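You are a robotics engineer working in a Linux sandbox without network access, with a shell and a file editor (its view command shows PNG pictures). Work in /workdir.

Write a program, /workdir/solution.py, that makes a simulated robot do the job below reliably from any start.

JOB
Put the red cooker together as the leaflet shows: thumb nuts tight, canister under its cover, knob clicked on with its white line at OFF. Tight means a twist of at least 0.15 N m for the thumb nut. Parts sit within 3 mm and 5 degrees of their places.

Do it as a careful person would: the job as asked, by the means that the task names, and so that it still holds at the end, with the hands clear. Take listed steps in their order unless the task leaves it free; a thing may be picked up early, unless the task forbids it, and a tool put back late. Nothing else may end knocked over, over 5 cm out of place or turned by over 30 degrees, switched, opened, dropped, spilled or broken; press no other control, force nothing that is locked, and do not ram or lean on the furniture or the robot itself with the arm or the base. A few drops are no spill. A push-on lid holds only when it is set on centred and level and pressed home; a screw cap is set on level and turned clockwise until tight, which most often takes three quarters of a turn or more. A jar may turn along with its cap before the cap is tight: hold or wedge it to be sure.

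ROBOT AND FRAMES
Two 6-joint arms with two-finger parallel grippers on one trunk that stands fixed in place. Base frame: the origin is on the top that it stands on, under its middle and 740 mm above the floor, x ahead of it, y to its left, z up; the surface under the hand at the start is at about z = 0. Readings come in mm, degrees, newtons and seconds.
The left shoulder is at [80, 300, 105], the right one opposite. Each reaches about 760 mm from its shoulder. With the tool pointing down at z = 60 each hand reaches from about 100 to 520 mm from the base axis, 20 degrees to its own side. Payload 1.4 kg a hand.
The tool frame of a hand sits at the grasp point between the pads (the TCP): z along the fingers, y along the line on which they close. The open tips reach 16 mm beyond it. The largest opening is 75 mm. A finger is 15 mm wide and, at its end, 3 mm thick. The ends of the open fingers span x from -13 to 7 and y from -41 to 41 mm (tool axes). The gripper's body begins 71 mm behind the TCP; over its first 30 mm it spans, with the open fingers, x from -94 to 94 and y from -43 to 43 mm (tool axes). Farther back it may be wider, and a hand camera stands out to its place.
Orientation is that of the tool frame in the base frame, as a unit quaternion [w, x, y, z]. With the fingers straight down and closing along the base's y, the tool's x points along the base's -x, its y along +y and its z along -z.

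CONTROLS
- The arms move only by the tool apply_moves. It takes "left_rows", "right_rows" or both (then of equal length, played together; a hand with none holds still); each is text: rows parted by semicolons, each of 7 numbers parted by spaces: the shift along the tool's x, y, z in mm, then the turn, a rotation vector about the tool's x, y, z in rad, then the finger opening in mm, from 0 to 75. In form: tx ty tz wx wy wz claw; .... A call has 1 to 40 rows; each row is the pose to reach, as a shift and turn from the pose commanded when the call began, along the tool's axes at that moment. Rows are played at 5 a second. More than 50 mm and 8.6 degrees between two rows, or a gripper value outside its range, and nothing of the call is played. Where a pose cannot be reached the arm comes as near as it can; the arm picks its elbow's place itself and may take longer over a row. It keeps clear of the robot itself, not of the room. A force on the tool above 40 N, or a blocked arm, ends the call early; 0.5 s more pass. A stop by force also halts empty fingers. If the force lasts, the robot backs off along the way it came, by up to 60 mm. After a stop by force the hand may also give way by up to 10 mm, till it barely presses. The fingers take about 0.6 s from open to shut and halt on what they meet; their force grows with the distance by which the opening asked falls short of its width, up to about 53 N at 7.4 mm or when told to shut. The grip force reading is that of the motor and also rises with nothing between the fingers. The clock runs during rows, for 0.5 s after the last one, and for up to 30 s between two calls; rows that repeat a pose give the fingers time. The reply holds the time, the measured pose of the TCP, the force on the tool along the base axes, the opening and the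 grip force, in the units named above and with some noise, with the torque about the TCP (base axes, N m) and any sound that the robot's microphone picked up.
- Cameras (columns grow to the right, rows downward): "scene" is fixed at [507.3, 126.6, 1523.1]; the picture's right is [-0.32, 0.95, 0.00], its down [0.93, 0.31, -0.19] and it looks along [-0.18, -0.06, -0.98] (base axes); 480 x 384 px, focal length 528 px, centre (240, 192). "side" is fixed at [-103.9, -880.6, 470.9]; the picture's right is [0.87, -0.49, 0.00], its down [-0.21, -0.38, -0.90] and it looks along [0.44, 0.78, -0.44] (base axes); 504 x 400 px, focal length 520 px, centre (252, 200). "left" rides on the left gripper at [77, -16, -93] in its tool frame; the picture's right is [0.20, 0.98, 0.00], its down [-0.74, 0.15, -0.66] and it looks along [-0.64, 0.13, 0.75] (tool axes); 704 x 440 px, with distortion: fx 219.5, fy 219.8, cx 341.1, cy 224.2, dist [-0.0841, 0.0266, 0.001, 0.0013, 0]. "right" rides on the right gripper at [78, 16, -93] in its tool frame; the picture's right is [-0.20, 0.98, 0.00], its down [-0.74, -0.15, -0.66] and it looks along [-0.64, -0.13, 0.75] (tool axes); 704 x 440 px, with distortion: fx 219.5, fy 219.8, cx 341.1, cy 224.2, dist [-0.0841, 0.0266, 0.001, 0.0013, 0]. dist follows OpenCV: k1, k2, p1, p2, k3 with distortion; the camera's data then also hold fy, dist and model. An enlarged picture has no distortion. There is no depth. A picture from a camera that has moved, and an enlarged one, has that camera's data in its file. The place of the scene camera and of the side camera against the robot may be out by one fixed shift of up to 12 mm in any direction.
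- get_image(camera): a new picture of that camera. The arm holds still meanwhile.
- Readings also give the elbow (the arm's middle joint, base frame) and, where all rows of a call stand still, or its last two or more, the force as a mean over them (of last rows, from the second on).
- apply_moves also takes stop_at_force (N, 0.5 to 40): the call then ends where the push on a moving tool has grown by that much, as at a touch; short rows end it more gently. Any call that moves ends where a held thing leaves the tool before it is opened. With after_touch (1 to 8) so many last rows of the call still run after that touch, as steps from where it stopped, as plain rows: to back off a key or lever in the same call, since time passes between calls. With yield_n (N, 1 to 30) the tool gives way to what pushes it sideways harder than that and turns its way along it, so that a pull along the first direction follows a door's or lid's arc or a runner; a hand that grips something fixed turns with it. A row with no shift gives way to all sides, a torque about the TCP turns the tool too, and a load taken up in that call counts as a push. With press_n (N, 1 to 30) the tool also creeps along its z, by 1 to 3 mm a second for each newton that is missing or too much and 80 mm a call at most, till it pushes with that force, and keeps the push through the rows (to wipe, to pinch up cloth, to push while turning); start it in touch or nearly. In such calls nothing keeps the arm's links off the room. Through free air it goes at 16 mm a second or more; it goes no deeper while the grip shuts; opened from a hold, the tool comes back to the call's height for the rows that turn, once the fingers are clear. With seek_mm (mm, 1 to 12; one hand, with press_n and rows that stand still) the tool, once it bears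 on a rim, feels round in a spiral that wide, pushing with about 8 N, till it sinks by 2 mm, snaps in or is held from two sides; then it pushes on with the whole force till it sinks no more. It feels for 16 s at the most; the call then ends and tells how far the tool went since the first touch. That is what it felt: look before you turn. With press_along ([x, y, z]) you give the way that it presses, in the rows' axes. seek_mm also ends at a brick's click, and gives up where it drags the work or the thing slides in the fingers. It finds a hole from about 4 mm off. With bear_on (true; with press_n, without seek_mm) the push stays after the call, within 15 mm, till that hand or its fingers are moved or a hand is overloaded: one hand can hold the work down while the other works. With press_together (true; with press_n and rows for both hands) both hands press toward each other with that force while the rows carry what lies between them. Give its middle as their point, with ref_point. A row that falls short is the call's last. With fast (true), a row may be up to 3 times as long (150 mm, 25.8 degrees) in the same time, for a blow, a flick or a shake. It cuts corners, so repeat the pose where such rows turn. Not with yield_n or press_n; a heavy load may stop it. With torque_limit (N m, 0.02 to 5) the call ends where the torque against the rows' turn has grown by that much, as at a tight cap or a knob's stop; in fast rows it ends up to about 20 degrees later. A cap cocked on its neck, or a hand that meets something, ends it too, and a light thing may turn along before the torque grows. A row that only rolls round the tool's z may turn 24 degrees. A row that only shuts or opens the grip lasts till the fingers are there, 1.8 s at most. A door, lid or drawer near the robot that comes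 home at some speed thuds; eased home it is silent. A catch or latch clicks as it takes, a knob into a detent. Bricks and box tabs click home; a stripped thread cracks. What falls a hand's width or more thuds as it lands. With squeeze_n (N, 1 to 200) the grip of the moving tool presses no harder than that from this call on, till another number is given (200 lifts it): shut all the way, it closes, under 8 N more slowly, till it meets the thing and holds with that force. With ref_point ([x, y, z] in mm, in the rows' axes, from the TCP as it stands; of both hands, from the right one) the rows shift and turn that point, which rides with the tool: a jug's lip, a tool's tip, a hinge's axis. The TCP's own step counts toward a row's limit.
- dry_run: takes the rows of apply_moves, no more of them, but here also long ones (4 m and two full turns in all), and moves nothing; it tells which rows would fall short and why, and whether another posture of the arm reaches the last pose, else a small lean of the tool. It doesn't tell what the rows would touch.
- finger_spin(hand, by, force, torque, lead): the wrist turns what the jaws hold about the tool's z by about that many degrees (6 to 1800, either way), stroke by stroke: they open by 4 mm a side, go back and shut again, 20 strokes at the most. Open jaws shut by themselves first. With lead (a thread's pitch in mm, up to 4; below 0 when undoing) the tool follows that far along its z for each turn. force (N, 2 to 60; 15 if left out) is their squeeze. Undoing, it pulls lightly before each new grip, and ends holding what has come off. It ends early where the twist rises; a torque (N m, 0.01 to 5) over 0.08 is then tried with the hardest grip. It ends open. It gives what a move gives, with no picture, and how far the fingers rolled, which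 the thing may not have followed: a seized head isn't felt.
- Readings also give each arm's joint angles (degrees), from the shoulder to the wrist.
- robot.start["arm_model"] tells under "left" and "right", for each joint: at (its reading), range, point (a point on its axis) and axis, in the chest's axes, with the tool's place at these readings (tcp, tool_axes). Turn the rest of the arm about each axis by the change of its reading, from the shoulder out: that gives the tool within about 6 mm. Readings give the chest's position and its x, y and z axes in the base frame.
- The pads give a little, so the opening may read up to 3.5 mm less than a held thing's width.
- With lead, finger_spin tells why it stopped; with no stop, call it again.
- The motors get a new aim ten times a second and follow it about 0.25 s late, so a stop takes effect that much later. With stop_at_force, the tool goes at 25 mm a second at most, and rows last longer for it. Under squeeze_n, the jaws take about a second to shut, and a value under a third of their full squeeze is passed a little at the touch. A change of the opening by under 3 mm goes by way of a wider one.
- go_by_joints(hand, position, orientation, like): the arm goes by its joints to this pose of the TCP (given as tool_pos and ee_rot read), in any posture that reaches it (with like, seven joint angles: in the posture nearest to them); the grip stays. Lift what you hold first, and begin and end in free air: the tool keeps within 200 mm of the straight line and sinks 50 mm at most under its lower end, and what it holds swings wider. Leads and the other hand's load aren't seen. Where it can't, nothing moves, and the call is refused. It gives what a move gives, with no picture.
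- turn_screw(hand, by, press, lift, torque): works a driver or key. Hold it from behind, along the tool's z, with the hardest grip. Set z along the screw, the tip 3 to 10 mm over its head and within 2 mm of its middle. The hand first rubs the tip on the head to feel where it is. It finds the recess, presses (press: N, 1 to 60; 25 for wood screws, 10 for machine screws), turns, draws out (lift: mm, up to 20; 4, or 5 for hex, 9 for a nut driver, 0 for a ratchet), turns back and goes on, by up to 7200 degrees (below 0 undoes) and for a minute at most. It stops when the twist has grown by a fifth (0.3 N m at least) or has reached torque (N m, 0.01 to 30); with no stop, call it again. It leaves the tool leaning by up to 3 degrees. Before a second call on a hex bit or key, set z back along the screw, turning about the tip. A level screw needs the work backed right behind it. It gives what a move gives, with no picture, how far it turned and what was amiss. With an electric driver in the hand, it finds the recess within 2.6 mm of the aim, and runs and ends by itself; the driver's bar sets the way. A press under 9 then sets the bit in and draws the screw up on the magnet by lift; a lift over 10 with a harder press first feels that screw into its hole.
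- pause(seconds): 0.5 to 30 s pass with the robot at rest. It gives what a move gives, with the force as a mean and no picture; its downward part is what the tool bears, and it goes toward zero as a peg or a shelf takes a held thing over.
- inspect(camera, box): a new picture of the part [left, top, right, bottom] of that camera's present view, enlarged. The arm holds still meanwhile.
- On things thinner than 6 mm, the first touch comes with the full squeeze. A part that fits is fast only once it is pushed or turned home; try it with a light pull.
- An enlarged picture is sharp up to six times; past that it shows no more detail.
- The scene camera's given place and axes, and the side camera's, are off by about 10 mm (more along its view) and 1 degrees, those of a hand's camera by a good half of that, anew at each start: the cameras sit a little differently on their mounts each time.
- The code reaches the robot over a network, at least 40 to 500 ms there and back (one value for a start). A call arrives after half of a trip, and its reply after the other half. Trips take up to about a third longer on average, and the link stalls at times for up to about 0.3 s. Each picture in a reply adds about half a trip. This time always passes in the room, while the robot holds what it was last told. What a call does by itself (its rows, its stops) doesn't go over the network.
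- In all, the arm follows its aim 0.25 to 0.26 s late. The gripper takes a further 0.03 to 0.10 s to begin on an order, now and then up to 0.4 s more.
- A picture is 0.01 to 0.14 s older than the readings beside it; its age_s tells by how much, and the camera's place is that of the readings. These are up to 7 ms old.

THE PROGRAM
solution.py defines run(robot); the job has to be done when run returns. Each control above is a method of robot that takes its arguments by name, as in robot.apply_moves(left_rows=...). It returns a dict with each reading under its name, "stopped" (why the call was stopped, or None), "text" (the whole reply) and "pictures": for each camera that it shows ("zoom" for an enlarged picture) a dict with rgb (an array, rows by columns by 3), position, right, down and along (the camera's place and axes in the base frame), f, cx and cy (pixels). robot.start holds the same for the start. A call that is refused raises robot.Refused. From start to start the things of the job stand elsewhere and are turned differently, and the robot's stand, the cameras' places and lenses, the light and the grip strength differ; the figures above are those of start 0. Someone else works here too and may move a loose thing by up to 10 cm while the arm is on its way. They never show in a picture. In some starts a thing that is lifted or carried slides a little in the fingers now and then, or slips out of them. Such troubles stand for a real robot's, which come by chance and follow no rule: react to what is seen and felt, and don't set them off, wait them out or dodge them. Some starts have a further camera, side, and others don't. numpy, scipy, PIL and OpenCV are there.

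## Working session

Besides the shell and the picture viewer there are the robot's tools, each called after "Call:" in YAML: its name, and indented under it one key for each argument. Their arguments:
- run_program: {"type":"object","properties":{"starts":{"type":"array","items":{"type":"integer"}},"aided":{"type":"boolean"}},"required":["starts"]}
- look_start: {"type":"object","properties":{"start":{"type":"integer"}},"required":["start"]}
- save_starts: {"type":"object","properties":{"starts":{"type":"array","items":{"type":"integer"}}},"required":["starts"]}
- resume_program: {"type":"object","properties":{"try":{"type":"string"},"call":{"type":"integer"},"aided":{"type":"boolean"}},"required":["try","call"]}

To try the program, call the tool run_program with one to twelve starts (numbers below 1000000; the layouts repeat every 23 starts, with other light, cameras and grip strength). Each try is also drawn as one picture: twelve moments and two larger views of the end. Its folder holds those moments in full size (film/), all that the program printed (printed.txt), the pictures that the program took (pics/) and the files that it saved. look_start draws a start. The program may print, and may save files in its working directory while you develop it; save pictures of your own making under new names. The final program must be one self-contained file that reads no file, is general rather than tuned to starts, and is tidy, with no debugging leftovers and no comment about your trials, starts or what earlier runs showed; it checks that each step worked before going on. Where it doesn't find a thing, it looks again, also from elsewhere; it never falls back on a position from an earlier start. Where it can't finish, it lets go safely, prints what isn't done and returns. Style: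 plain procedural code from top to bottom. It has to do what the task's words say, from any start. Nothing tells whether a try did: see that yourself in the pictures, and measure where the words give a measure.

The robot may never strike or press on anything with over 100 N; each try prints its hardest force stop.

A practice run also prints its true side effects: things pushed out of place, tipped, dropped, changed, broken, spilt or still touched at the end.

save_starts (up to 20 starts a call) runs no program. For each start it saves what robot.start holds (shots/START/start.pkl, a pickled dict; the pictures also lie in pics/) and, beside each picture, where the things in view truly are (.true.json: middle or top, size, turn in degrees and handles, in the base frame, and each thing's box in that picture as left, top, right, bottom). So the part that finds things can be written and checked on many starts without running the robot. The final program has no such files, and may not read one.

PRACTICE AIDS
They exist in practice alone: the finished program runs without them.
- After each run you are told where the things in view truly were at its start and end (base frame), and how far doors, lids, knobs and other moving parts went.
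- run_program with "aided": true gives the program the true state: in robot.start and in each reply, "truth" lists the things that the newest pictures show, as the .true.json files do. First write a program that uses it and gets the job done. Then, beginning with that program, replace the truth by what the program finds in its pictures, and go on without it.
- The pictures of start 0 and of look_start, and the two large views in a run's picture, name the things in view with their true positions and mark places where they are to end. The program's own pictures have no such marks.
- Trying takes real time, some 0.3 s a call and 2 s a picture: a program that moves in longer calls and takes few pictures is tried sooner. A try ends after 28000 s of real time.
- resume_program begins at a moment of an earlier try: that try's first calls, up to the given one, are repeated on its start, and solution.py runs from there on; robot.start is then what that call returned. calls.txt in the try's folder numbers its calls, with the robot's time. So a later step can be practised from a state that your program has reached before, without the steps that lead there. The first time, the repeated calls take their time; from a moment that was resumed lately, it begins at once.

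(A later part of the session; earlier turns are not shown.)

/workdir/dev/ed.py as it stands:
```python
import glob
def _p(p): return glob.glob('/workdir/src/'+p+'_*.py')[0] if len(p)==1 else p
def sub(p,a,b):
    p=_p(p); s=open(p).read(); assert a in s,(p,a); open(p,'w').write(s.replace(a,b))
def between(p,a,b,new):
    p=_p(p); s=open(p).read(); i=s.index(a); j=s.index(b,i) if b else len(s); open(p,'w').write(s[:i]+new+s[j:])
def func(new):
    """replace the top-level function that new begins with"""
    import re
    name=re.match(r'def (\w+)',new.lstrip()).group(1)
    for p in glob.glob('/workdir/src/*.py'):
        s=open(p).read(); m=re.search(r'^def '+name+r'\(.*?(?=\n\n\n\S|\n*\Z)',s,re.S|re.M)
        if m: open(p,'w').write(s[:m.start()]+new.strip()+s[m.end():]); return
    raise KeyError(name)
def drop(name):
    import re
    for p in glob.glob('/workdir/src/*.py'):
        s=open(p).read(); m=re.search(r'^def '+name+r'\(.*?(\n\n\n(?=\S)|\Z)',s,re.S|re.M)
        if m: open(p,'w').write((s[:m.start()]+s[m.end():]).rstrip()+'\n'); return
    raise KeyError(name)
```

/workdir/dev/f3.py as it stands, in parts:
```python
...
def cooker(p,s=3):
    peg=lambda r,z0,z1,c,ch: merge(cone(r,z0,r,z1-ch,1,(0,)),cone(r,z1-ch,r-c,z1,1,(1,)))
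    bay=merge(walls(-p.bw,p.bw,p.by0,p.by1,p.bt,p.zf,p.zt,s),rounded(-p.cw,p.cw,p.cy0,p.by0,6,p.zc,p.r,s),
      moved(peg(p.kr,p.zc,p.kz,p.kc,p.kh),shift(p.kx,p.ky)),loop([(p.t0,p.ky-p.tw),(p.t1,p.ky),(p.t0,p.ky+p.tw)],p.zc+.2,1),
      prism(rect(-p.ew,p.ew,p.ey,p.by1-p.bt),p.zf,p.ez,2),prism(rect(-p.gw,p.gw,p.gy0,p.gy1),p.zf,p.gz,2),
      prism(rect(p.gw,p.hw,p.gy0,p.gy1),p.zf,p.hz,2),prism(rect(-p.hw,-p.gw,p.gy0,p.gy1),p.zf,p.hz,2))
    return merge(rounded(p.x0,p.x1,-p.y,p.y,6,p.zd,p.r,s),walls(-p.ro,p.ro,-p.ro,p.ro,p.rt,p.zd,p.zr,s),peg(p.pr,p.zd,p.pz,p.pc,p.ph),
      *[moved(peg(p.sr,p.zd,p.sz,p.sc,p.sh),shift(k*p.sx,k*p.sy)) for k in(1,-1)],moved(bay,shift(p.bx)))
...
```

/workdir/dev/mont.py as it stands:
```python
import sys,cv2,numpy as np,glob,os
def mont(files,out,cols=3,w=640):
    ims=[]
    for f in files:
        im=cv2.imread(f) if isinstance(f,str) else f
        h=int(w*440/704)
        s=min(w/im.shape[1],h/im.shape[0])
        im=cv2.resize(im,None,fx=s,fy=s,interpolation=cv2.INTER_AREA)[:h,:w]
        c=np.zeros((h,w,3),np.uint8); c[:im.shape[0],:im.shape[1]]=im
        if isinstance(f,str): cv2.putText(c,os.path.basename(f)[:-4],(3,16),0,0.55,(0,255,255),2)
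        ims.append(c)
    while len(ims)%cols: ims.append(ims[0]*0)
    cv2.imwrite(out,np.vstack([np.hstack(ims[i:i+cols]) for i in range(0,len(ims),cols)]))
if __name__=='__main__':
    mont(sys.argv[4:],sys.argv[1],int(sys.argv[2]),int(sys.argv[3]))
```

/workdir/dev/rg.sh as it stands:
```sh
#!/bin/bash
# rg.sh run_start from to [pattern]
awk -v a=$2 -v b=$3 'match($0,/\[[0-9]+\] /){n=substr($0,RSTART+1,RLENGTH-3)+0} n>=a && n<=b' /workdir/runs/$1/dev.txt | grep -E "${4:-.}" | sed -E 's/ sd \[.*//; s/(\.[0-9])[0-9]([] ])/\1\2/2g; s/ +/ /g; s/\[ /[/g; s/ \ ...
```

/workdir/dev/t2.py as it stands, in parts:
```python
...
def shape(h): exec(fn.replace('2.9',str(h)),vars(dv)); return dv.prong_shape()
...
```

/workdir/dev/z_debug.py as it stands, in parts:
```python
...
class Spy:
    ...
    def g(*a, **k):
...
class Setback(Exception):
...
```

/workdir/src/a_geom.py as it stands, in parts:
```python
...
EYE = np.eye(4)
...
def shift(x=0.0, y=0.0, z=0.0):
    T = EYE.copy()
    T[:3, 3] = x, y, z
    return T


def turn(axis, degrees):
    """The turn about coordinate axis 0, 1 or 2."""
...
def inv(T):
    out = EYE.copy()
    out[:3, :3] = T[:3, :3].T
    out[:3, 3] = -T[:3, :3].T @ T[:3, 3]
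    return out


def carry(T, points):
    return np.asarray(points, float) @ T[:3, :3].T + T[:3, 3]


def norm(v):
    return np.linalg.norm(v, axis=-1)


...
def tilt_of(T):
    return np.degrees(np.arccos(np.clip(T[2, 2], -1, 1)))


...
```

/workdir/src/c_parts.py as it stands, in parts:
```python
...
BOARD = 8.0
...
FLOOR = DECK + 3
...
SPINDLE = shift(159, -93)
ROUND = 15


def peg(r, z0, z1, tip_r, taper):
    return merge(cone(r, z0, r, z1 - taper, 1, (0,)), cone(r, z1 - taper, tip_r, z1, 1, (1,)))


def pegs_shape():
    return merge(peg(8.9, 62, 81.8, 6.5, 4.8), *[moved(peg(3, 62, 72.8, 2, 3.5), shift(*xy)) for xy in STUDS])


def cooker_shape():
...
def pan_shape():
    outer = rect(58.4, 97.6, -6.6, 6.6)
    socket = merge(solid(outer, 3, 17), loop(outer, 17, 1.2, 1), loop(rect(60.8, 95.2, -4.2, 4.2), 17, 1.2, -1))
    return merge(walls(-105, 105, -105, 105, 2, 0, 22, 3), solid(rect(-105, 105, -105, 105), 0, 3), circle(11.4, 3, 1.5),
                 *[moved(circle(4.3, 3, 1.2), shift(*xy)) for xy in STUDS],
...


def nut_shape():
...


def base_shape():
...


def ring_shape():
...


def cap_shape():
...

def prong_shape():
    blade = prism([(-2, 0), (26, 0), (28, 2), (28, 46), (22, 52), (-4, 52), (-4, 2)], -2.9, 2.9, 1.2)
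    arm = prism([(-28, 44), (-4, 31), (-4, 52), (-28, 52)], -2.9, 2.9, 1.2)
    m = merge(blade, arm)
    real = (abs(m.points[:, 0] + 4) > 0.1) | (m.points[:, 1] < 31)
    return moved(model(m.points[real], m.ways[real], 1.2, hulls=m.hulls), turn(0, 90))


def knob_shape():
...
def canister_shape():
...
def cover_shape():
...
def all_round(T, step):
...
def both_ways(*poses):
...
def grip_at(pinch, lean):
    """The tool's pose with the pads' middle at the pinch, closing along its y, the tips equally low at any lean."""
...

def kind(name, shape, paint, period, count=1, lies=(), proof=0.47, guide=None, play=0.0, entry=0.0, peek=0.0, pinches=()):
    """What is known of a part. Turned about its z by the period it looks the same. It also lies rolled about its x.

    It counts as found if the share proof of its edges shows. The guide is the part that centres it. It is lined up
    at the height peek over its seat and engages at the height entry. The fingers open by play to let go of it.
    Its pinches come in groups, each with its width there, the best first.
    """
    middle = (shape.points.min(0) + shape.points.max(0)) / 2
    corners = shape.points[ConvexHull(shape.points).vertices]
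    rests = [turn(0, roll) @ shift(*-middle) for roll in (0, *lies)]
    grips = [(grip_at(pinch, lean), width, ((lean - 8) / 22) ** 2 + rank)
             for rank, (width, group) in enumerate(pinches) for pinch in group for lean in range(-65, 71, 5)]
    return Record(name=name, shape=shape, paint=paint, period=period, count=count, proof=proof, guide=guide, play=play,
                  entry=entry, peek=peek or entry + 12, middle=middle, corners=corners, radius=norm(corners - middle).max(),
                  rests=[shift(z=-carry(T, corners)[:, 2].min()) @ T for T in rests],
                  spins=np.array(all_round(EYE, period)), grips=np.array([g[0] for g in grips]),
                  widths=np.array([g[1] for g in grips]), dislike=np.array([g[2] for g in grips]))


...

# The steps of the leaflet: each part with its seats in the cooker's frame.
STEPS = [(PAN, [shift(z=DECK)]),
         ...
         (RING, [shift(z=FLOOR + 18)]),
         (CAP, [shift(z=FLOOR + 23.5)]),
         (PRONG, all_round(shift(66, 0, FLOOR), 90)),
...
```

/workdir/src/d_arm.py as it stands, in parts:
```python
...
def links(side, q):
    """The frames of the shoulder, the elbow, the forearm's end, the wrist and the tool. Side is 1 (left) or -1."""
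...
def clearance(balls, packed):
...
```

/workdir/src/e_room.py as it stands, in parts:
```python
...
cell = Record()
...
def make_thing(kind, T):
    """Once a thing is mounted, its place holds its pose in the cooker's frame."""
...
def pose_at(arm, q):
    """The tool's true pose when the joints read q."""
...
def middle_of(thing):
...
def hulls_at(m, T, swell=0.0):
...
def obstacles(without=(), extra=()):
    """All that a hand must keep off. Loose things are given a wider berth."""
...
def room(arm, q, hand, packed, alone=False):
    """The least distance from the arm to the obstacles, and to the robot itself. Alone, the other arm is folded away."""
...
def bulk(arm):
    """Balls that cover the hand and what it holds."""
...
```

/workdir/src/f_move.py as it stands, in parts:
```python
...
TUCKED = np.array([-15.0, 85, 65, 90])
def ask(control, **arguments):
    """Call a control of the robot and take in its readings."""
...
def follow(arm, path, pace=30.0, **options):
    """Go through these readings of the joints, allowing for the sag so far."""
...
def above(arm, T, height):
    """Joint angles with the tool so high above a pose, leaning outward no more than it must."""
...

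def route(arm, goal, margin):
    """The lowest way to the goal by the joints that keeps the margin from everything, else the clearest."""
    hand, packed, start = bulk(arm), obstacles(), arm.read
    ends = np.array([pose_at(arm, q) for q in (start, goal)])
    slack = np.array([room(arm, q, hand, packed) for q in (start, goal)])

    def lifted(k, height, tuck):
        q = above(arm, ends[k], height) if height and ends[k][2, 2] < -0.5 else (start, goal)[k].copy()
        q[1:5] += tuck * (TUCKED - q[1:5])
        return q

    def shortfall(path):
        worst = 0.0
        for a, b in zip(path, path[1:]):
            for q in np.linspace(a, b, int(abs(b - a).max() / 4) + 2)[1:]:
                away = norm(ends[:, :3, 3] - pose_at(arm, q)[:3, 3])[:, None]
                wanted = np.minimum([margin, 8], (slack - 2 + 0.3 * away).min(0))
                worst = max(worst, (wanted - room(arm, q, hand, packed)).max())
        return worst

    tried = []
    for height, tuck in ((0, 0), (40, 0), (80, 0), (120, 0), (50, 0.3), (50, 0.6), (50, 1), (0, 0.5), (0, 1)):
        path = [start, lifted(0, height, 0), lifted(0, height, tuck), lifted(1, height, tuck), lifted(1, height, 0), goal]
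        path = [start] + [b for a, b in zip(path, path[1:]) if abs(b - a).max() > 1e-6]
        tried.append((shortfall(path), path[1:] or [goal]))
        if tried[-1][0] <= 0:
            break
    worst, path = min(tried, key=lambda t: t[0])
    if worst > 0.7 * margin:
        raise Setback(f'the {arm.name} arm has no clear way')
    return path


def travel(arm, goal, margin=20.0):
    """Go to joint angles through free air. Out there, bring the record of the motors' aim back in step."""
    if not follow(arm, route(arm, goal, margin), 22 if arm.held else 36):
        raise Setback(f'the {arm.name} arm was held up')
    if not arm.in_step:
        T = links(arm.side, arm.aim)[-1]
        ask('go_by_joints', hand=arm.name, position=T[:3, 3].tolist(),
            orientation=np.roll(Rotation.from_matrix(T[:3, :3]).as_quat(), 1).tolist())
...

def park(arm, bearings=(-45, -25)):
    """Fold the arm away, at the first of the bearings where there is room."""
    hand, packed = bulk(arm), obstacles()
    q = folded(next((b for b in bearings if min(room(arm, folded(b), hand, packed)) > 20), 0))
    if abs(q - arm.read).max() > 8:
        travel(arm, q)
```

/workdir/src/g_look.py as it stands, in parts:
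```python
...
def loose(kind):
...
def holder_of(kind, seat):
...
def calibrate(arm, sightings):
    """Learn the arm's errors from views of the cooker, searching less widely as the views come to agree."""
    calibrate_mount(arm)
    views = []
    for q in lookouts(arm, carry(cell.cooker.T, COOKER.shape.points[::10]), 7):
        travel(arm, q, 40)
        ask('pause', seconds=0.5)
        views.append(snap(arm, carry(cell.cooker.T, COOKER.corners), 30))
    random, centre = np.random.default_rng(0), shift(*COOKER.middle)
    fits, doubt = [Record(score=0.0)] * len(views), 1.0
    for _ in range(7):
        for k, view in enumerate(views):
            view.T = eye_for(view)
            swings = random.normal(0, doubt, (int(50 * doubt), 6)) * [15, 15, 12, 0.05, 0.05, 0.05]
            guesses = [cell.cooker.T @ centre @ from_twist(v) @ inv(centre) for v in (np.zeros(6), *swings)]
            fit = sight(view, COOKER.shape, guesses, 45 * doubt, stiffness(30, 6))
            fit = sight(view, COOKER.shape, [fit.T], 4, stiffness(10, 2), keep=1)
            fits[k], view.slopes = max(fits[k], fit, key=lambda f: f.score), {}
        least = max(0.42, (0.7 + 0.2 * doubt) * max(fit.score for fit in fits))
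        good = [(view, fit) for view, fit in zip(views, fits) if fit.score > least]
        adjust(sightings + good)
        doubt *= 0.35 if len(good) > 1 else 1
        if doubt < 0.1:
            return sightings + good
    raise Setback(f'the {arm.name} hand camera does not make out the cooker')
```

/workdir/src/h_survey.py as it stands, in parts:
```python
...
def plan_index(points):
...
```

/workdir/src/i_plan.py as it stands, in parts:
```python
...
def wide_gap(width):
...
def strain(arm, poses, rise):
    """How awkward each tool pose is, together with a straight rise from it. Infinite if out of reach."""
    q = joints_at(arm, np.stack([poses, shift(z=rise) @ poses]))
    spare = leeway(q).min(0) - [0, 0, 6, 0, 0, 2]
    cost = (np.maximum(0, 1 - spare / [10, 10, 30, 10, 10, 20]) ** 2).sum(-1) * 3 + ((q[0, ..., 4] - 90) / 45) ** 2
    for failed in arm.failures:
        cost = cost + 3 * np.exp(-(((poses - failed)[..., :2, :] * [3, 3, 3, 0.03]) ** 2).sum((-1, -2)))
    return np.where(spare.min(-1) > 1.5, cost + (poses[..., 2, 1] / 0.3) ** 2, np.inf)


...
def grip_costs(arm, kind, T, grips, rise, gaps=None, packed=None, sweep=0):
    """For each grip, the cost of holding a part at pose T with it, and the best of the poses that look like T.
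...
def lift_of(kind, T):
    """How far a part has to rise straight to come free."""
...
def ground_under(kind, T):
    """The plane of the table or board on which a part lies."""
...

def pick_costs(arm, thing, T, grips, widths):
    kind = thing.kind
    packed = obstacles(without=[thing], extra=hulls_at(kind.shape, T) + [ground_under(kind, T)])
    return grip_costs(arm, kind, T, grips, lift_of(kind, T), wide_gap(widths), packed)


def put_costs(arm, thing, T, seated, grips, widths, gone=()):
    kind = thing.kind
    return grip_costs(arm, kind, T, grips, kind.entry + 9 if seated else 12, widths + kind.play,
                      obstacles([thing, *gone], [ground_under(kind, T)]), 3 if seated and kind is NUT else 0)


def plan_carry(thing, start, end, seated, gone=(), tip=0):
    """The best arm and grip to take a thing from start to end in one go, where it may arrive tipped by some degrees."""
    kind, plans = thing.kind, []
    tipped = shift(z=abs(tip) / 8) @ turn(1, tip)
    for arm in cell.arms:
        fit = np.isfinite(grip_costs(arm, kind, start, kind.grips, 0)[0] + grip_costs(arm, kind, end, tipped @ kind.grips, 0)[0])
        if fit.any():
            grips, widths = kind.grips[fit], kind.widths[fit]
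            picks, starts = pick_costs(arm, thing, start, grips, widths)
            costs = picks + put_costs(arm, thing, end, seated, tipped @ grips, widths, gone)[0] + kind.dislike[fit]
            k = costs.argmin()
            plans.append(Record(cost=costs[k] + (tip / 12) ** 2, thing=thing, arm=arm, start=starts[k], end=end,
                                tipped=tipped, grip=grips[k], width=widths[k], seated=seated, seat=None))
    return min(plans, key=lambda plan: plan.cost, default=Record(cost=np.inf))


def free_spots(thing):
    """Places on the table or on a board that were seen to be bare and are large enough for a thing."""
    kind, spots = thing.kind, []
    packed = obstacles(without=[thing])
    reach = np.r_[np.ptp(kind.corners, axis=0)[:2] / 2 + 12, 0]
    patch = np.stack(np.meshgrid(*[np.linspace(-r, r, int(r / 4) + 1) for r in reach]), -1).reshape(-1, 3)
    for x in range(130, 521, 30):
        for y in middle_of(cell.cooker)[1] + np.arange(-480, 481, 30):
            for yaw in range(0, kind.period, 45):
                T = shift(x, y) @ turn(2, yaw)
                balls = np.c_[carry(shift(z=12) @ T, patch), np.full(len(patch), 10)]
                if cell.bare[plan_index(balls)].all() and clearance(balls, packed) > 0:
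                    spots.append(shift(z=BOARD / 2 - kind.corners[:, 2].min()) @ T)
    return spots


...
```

```bash
cd /workdir/dev && python3 - <<'EOF'
from ed import *
sub('c','-2.9, 2.9','-2.95, 2.95')
sub('c','peg(3, 62, 72.8, 2, 3.5)','peg(3, 62, 72.4, 2, 3.1)')
sub('c','ROUND = 15\n','ROUND = 15\nLEANS = np.arange(-65, 71, 5)\n')
between('c','def kind(','# The steps of','''def kind(name, shape, paint, period, count=1, lies=(), proof=0.47, guide=None, play=0.0, entry=0.0, peek=0.0, tip=0, pinches=()):
    """What is known of a part. Turned about its z by the period it looks the same. It also lies rolled about its x.

    It counts as found if the share proof of its edges shows. The guide is the part that centres it. It is lined up
    at the height peek over its seat and engages at the height entry. The fingers open by play to let go of it.
    Let go of with up to tip degrees of lean, it rights itself. Its pinches come in groups, each with its width
    there, the best first.
    """
    middle = (shape.points.min(0) + shape.points.max(0)) / 2
    corners = shape.points[ConvexHull(shape.points).vertices]
    rests = [turn(0, roll) @ shift(*-middle) for roll in (0, *lies)]
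    grips = [(grip_at(pinch, lean), width, ((lean - 8) / 22) ** 2 + rank)
             for rank, (width, group) in enumerate(pinches) for pinch in group for lean in LEANS]
    return Record(name=name, shape=shape, paint=paint, period=period, count=count, proof=proof, guide=guide, play=play,
                  entry=entry, peek=peek or entry + 12, tip=tip, middle=middle, corners=corners,
                  radius=norm(corners - middle).max(), rests=[shift(z=-carry(T, corners)[:, 2].min()) @ T for T in rests],
                  spins=np.array(all_round(EYE, period)), grips=np.array([g[0] for g in grips]),
                  widths=np.array([g[1] for g in grips]), dislike=np.array([g[2] for g in grips]))


def from_aside(height, rolls, out=0.0):
    """Pinches along a part's x, for when it lies rolled about that axis."""
    return both_ways(*[shift(z=height) @ turn(0, -roll) @ shift(z=out) @ ACROSS for roll in rolls])


ACROSS = turn(2, 90)
COOKER = kind('cooker', cooker_shape(), 'red', 360, proof=0.3)
PAN = kind('drip pan', pan_shape(), 'black', 180, guide=COOKER, play=12, entry=13, peek=16,
           pinches=[(2, both_ways(*[turn(2, a) @ shift(x, 104, 14.5) for a in (0, 90) for x in (-26, 26)]))])
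NUT = kind('thumb nut', nut_shape(), 'brass', ROUND, count=2, lies=(90, 180, 54), guide=COOKER, play=14, entry=9.5, tip=25,
           pinches=[(26, [shift(z=13)]), (26, [shift(z=12.5) @ turn(1, roll) for roll in (90, -90)])])
BASE = kind('burner base', base_shape(), 'steel', ROUND, guide=COOKER, play=12, entry=19, pinches=[(56, [shift(z=13.5)])])
RING = kind('flame ring', ring_shape(), 'brass', ROUND, guide=BASE, play=12, entry=7, pinches=[(58, [shift(z=10.5)])])
CAP = kind('burner cap', cap_shape(), 'black', ROUND, guide=RING, play=12, entry=9, pinches=[(58, [shift(z=14.5)])])
PRONG = kind('pot prong', prong_shape(), 'black', 360, count=4, lies=(90, -90), proof=0.58, guide=PAN, play=12, entry=14,
             pinches=[(5.9, both_ways(shift(11, 0, 38))), (5.9, both_ways(shift(0, 0, 40), shift(-10, 0, 44))),
                      (56, from_aside(45, (90, -90), 5))])
KNOB = kind('control knob', knob_shape(), 'black', 360, lies=(110, -110, 180), guide=COOKER, play=14, entry=10, tip=40,
            pinches=[(11.6, both_ways(shift(z=20))), (35.8, from_aside(20, (0,))), (35.8, from_aside(17, (90, -90)))])
CANISTER = kind('gas canister', canister_shape(), 'blue', 360, guide=COOKER, play=6, entry=28, peek=70,
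                pinches=[(50, both_ways(*[shift(0, y, 2) @ ACROSS for y in ys])) for ys in ([8], [-20, 36])])
COVER = kind('canister cover', cover_shape(), 'red', 180, guide=COOKER, play=14, entry=6,
             pinches=[(11.6, [shift(z=18) @ ACROSS]), (55.6, [shift(z=18)])])

''')
sub('c','''(CAP, [shift(z=FLOOR + 23.5)])''','''(CAP, [shift(z=FLOOR + 23.5)])''')

# calibration
sub('g','''        least = max(0.42, (0.7 + 0.2 * doubt) * max(fit.score for fit in fits))
''','''        least = max(0.42, (0.75 + 0.15 * doubt) * sorted(fit.score for fit in fits)[-2])
''')

# routes
between('f','def route(','def park(','''def route(arm, goal, margin):
    """The lowest way to the goal by the joints that keeps the margin from everything, else the clearest.

    Also gives by how much it falls short of the margin.
    """
    hand, packed, start = bulk(arm), obstacles(), arm.read
    ends = np.array([pose_at(arm, q) for q in (start, goal)])
    slack = np.array([room(arm, q, hand, packed) for q in (start, goal)])

    def lifted(k, height, tuck):
        q = above(arm, ends[k], height) if height and ends[k][2, 2] < -0.5 else (start, goal)[k].copy()
        q[1:5] += tuck * (TUCKED - q[1:5])
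        return q

    def judge(path):
        steps = np.concatenate([np.linspace(a, b, int(abs(b - a).max() / 4) + 2)[1:] for a, b in zip([start] + path, path)])
        rooms = np.array([room(arm, q, hand, packed) for q in steps])
        away = np.array([norm(ends[:, :3, 3] - pose_at(arm, q)[:3, 3]) for q in steps])
        wanted = np.minimum([margin, 8], (slack - 2 + 0.3 * away[..., None]).min(1))
        return (rooms < np.minimum(slack.min(0), 6) - 4).any(), (wanted - rooms).max(), path

    tried = []
    for height, tuck in ((0, 0), (40, 0), (80, 0), (120, 0), (50, 0.3), (50, 0.6), (50, 1), (0, 0.5), (0, 1)):
        path = [start, lifted(0, height, 0), lifted(0, height, tuck), lifted(1, height, tuck), lifted(1, height, 0), goal]
        tried.append(judge([b for a, b in zip(path, path[1:]) if abs(b - a).max() > 1e-6] or [goal]))
        if tried[-1][1] <= 0:
            break
    touches, shortfall, path = min(tried, key=lambda t: t[:2])
    if touches:
        raise Setback(f'the {arm.name} arm has no clear way')
    return path, shortfall


def travel(arm, goal, margin=20.0):
    """Go to joint angles through free air. Out there, bring the record of the motors' aim back in step."""
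    path, shortfall = route(arm, goal, margin)
    if not follow(arm, path, 22 if arm.held or shortfall > margin / 3 else 36):
        raise Setback(f'the {arm.name} arm was held up')
    if not arm.in_step:
        T = links(arm.side, arm.aim)[-1]
        ask('go_by_joints', hand=arm.name, position=T[:3, 3].tolist(),
            orientation=np.roll(Rotation.from_matrix(T[:3, :3]).as_quat(), 1).tolist())
        arm.in_step = True


''')

# planner
sub('i','''    return np.where(spare.min(-1) > 1.5, cost''','''    return np.where((spare.min(-1) > 1.5) & (poses[..., 2, 2] < -0.3), cost''')
between('i','def pick_costs(','def free_spots(','''def pick_costs(arm, thing, T, grips, widths):
    kind = thing.kind
    packed = obstacles(without=[thing], extra=hulls_at(kind.shape, T) + [ground_under(kind, T)])
    return grip_costs(arm, kind, T, grips, lift_of(kind, T), wide_gap(widths), packed)


def put_costs(arm, thing, T, seated, grips, widths, gone=()):
    """At a seat, the hand must not lean so far that its camera cannot look down on the work."""
    kind = thing.kind
    costs, ends = grip_costs(arm, kind, T, grips, kind.entry + 9 if seated else 12, widths + kind.play,
                             obstacles([thing, *gone], [ground_under(kind, T)]), 3 if seated and kind is NUT else 0)
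    return np.where(seated & (grips[:, 2, 0] < -0.6), np.inf, costs), ends


def tipping(kind, costs):
    """For each grip, the least cost of putting a part down with the hand leaning as for a nearby grip, and that grip."""
    tips = abs(LEANS[:, None] - LEANS)
    table = costs.reshape(-1, 1, len(LEANS)) + np.where(tips <= kind.tip, (tips / 12) ** 2, np.inf)
    return table.min(-1).ravel(), (table.argmin(-1) + len(LEANS) * np.arange(len(table))[:, None]).ravel()


def plan_carry(thing, start, end, seated):
    """The best arm and grip to take a thing from start to end in one go."""
    kind, plans = thing.kind, [Record(cost=np.inf)]
    for arm in cell.arms:
        picks, puts = [grip_costs(arm, kind, T, kind.grips, 0)[0] for T in (start, end)]
        to_pick = np.isfinite(picks + (puts if seated else tipping(kind, puts)[0]))
        to_put = to_pick if seated else np.isfinite(puts + tipping(kind, picks)[0])
        if to_pick.any():
            starts = np.array([start] * len(picks))
            picks[to_pick], starts[to_pick] = pick_costs(arm, thing, start, kind.grips[to_pick], kind.widths[to_pick])
            puts[to_put] = put_costs(arm, thing, end, seated, kind.grips[to_put], kind.widths[to_put])[0]
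            puts, leans = (puts, range(len(puts))) if seated else tipping(kind, puts)
            costs = picks + puts + kind.dislike
            k = costs.argmin()
            plans.append(Record(cost=costs[k], thing=thing, arm=arm, start=starts[k], end=end, seated=seated, seat=None,
                                grip=kind.grips[k], width=kind.widths[k], tipped=kind.grips[leans[k]] @ inv(kind.grips[k])))
    return min(plans, key=lambda plan: plan.cost)


''')
between('i','def free_spots(',None,'''def free_spots(thing, rest):
    """Poses at which a thing can lie in this way on the table or a board, where these were seen to be bare."""
    kind, spots = thing.kind, []
    packed = obstacles(without=[thing])
    reach = np.r_[np.ptp(carry(rest, kind.corners), axis=0)[:2] / 2 + 12, 0]
    patch = np.stack(np.meshgrid(*[np.linspace(-r, r, int(r / 4) + 1) for r in reach]), -1).reshape(-1, 3)
    for x in range(130, 521, 30):
        for y in middle_of(cell.cooker)[1] + np.arange(-510, 511, 30):
            for yaw in range(0, kind.period if tilt_of(rest) < 1 else 360, 45):
                T = shift(x, y) @ turn(2, yaw)
                balls = np.c_[carry(shift(z=12) @ T, patch), np.full(len(patch), 10)]
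                if cell.bare[plan_index(balls)].all() and clearance(balls, packed) > 0:
                    spots.append(shift(z=BOARD / 2) @ T @ rest)
    return spots


def plan_relay(thing, goal, rest):
    """The best way to lay a thing on a free spot from where either hand can take it on.

    From upright it goes on to the goal, and from its side to upright.
    """
    kind, grips, widths, upright = thing.kind, thing.kind.grips, thing.kind.widths, tilt_of(rest) < 1
    picks = np.array([pick_costs(arm, thing, thing.T, grips, widths)[0] for arm in cell.arms]) + kind.dislike
    if upright:
        onward = np.array([put_costs(arm, thing, goal, True, grips, widths)[0] for arm in cell.arms]) + kind.dislike
    else:
        onward = np.where(grips[:, 2, 2] < -0.45, 0, np.inf)
    best, spots, hopes = Record(cost=np.inf), free_spots(thing, rest), []
    for T in spots:
        there = np.array([grip_costs(arm, kind, T, grips, 15)[0] for arm in cell.arms])
        hopes.append((picks + [tipping(kind, c)[0] for c in there]).min() + (there + onward).min()
                     + norm(T[:3, 3] - thing.T[:3, 3]) / 1000)
    for rank, k in enumerate(np.argsort(hopes)[:30]):
        if hopes[k] + 0.1 * rank + 0.3 >= best.cost:
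            break
        plan = plan_carry(thing, thing.T, spots[k], False)
        if plan.cost < best.cost:
            plan.cost += (np.array([pick_costs(arm, thing, spots[k], grips, widths)[0] for arm in cell.arms]) + onward).min()
            best = min(best, plan, key=lambda p: p.cost)
    best.cost += 2 if upright else 12
    return best


def plan_prongs(seats):
    """The first move of the cheapest series that fills the sockets. A prong may go from socket to socket."""
    holders = [holder_of(PRONG, seat) for seat in seats] + loose(PRONG)
    poses = [thing.T if thing else cell.cooker.T @ seats[k] for k, thing in enumerate(holders)]
    things = [thing or make_thing(PRONG, T) for thing, T in zip(holders, poses)]
    picks = [[pick_costs(arm, thing, thing.T, PRONG.grips, PRONG.widths)[0] for arm in cell.arms] for thing in things]
    puts = [[put_costs(arm, thing, thing.T, True, PRONG.grips, PRONG.widths, loose(PRONG))[0] for arm in cell.arms]
            for thing in things[:4]]
    moves = (np.array(picks)[:, None] + puts + PRONG.dislike).min((2, 3)) + 2
    queue, done = [(0.0, [bool(thing) for thing in holders], [])], set()
    best = (sum(queue[0][1][:4]), 0.0, [])
    while queue:
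        cost, filled, series = heapq.heappop(queue)
        best = max(best, (sum(filled[:4]), -cost, series))
        if tuple(filled) not in done:
            done.add(tuple(filled))
            for a, b in np.argwhere(np.isfinite(moves)).tolist():
                in_the_way = [k for k in np.flatnonzero(filled) if norm(middle_of(things[k]) - middle_of(things[b])) < 50]
                if filled[a] and not filled[b] and set(in_the_way) <= {a}:
                    after = [(full and k != a) or k == b for k, full in enumerate(filled)]
                    heapq.heappush(queue, (cost + moves[a, b], after, series + [(a, b)]))
    if not best[2]:
        return Record(cost=np.inf)
    a, b = best[2][0]
    plan = plan_carry(holders[a], poses[a], poses[b], True)
    plan.seat = seats[b]
    return plan


def plan_step(kind, seats):
    """The next move that brings a loose part to an empty seat, or nearer to it. One that is already at a seat goes first."""
    pairs = [(thing, seat) for thing in loose(kind) for seat in seats if not holder_of(kind, seat)]
    begun = [(thing, seat) for thing, seat in pairs if entered(kind, thing.T, seat)]
    plans = [plan_prongs(seats)] if kind is PRONG else []
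    for thing, seat in [] if kind is PRONG else begun or pairs:
        plans.append(plan_carry(thing, thing.T, cell.cooker.T @ seat, True))
        plans[-1].seat = seat
    for rest, worth in zip(kind.rests, (3, 20)):
        if not begun and min(plan.cost for plan in plans) > (20 if kind is PRONG else worth):
            plans.append(plan_relay(pairs[0][0], cell.cooker.T @ pairs[0][1], rest))
    return min(plans, key=lambda plan: plan.cost)
''')
EOF
grep -h "off_seat" ../runs/020_start{0,1,3,5,6,7,8,20}/dev.txt | grep -E "97.0\]|98.0\]|99.0\]" | sed -E 's/ +/ /g' | cut -c1-100 | head -20; ./rg.sh 020_start12 617 626; python3 ov.py 3 640 '020_start6:591,591p,582' '020_start12:625,626p,597'
```

```text
[674] off_seat [1.65 1.08 0.88] [-0.36 1.53 0.63 -0.37 -0.8 -0.23] [([387.0, 86.0, 98.0], 127.0, 1)]
[678] off_seat [ 1.02 -1.07 0.53] [-0.09 1.02 -1.34 0.15 -0.51 0.1 ] [([387.0, 85.0, 97.0], 127.0, 0
[671] off_seat [1.75 1.55 0.97] [-1.63 0. 1.06 -0.45 -0.86 0.03] [([393.0, 283.0, 98.0], 59.0, 1)]
[675] off_seat [ 0.98 -0.96 0.49] [-0.93 0.19 -1.2 -0.48 -0.1 0.04] [([393.0, 283.0, 97.0], 59.0, 0)
[623] off_seat [2.66 0.73 0.22] [-1.14 2.37 0.62 -0.17 -0.14 -0.02] [([219.0, 33.0, 98.0], -160.0, 1
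[627] off_seat [ 1.56 -0.48 0.49] [-0.71 1.37 -0.73 0.16 -0.46 0.01] [([219.0, 32.0, 97.0], -160.0, 
[637] off_seat [0.51 2.08 1.24] [-0.49 0.01 1.46 -1.24 0.06 0.04] [([311.0, 18.0, 99.0], 78.0, 1)]
[641] off_seat [ 1.05 -0.91 0.84] [ 0.9 -0.33 -1.33 0.71 0.45 -0.18] [([311.0, 17.0, 97.0], 78.0, 0)
[591] off_seat [ 0.32 -1.13 0.25] [ 0.02 0.34 -1.26 0.15 -0.2 -0.12] [([362.0, 87.0, 97.0], 86.0, 0)
[798] off_seat [ 1.06 -2.97 0.49] [-0.96 -0.41 -3.22 0.48 0.03 -0.09] [([394.0, 275.0, 97.0], -21.0,
[1075] off_seat [ 5.14 15.84 9.05] [ 0.5 -3.43 12.05 -1.62 8.69 1.93] [([476.0, 272.0, 98.0], -180.0
[504] off_seat [3.12 2.15 0.6 ] [-3.04 0.06 1.84 -0.2 -0.56 0.36] [([298.0, 20.0, 99.0], 61.0, 0)]
[508] off_seat [ 2.8 -0.27 0.63] [-2.09 -1.75 -0.59 0. -0.63 -0.01] [([297.0, 18.0, 97.0], 60.0, 0)]
[554] off_seat [ 1.98 -1.05 0.41] [-1.87 -0.5 -1.26 0.34 -0.22 -0.13] [([376.0, 181.0, 97.0], 146.0,
[620] sink left 0.3 [5.3, 0.2, 8.7] [-0.98 -0.6]
[621] look_at_cooker 0.58 d [0.5 -0.4 -0.6] a [0.0 -0.0 -0.0]
[622] look_in_hand 0.39 d [0.5 0.2 -1.1] a [-0.1 -6.2 0.0]
[622] look_in_hand 0.35 d [-0.2 -0.6 -0.1] a [-0.2 -0.0 0.]
[622] off_seat [1.23 -0.8 0.4] [0.0 1.1 -1.0 -0.4 0.0 -0.] [([410.0, 187.0, 101.0], -134.0, 2)]
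[623] gap 70 -> 70.7 0.1
[625] look_at_cooker 0.61 d [-0.3 0.6 0.7] a [0.1 -0.0 0.0]
[626] look_at 0.39 d [-1.2 0.5 -2.0] a [1.3 -6.4 -0.1]
[626] look_at 0.30 d [0.0 -0.1 1.3] a [0.1 0.2 0.]
[626] off_seat [1.12 1.1 6.5] [0.3 1.2 -2.0 1.3 -6.4 -0.1] [([410.0, 187.0, 101.0], -134.0, 2)]
[626] SETBACK the burner cap does not sit in its place
Setback: the burner cap does not sit in its place.
no 582
```

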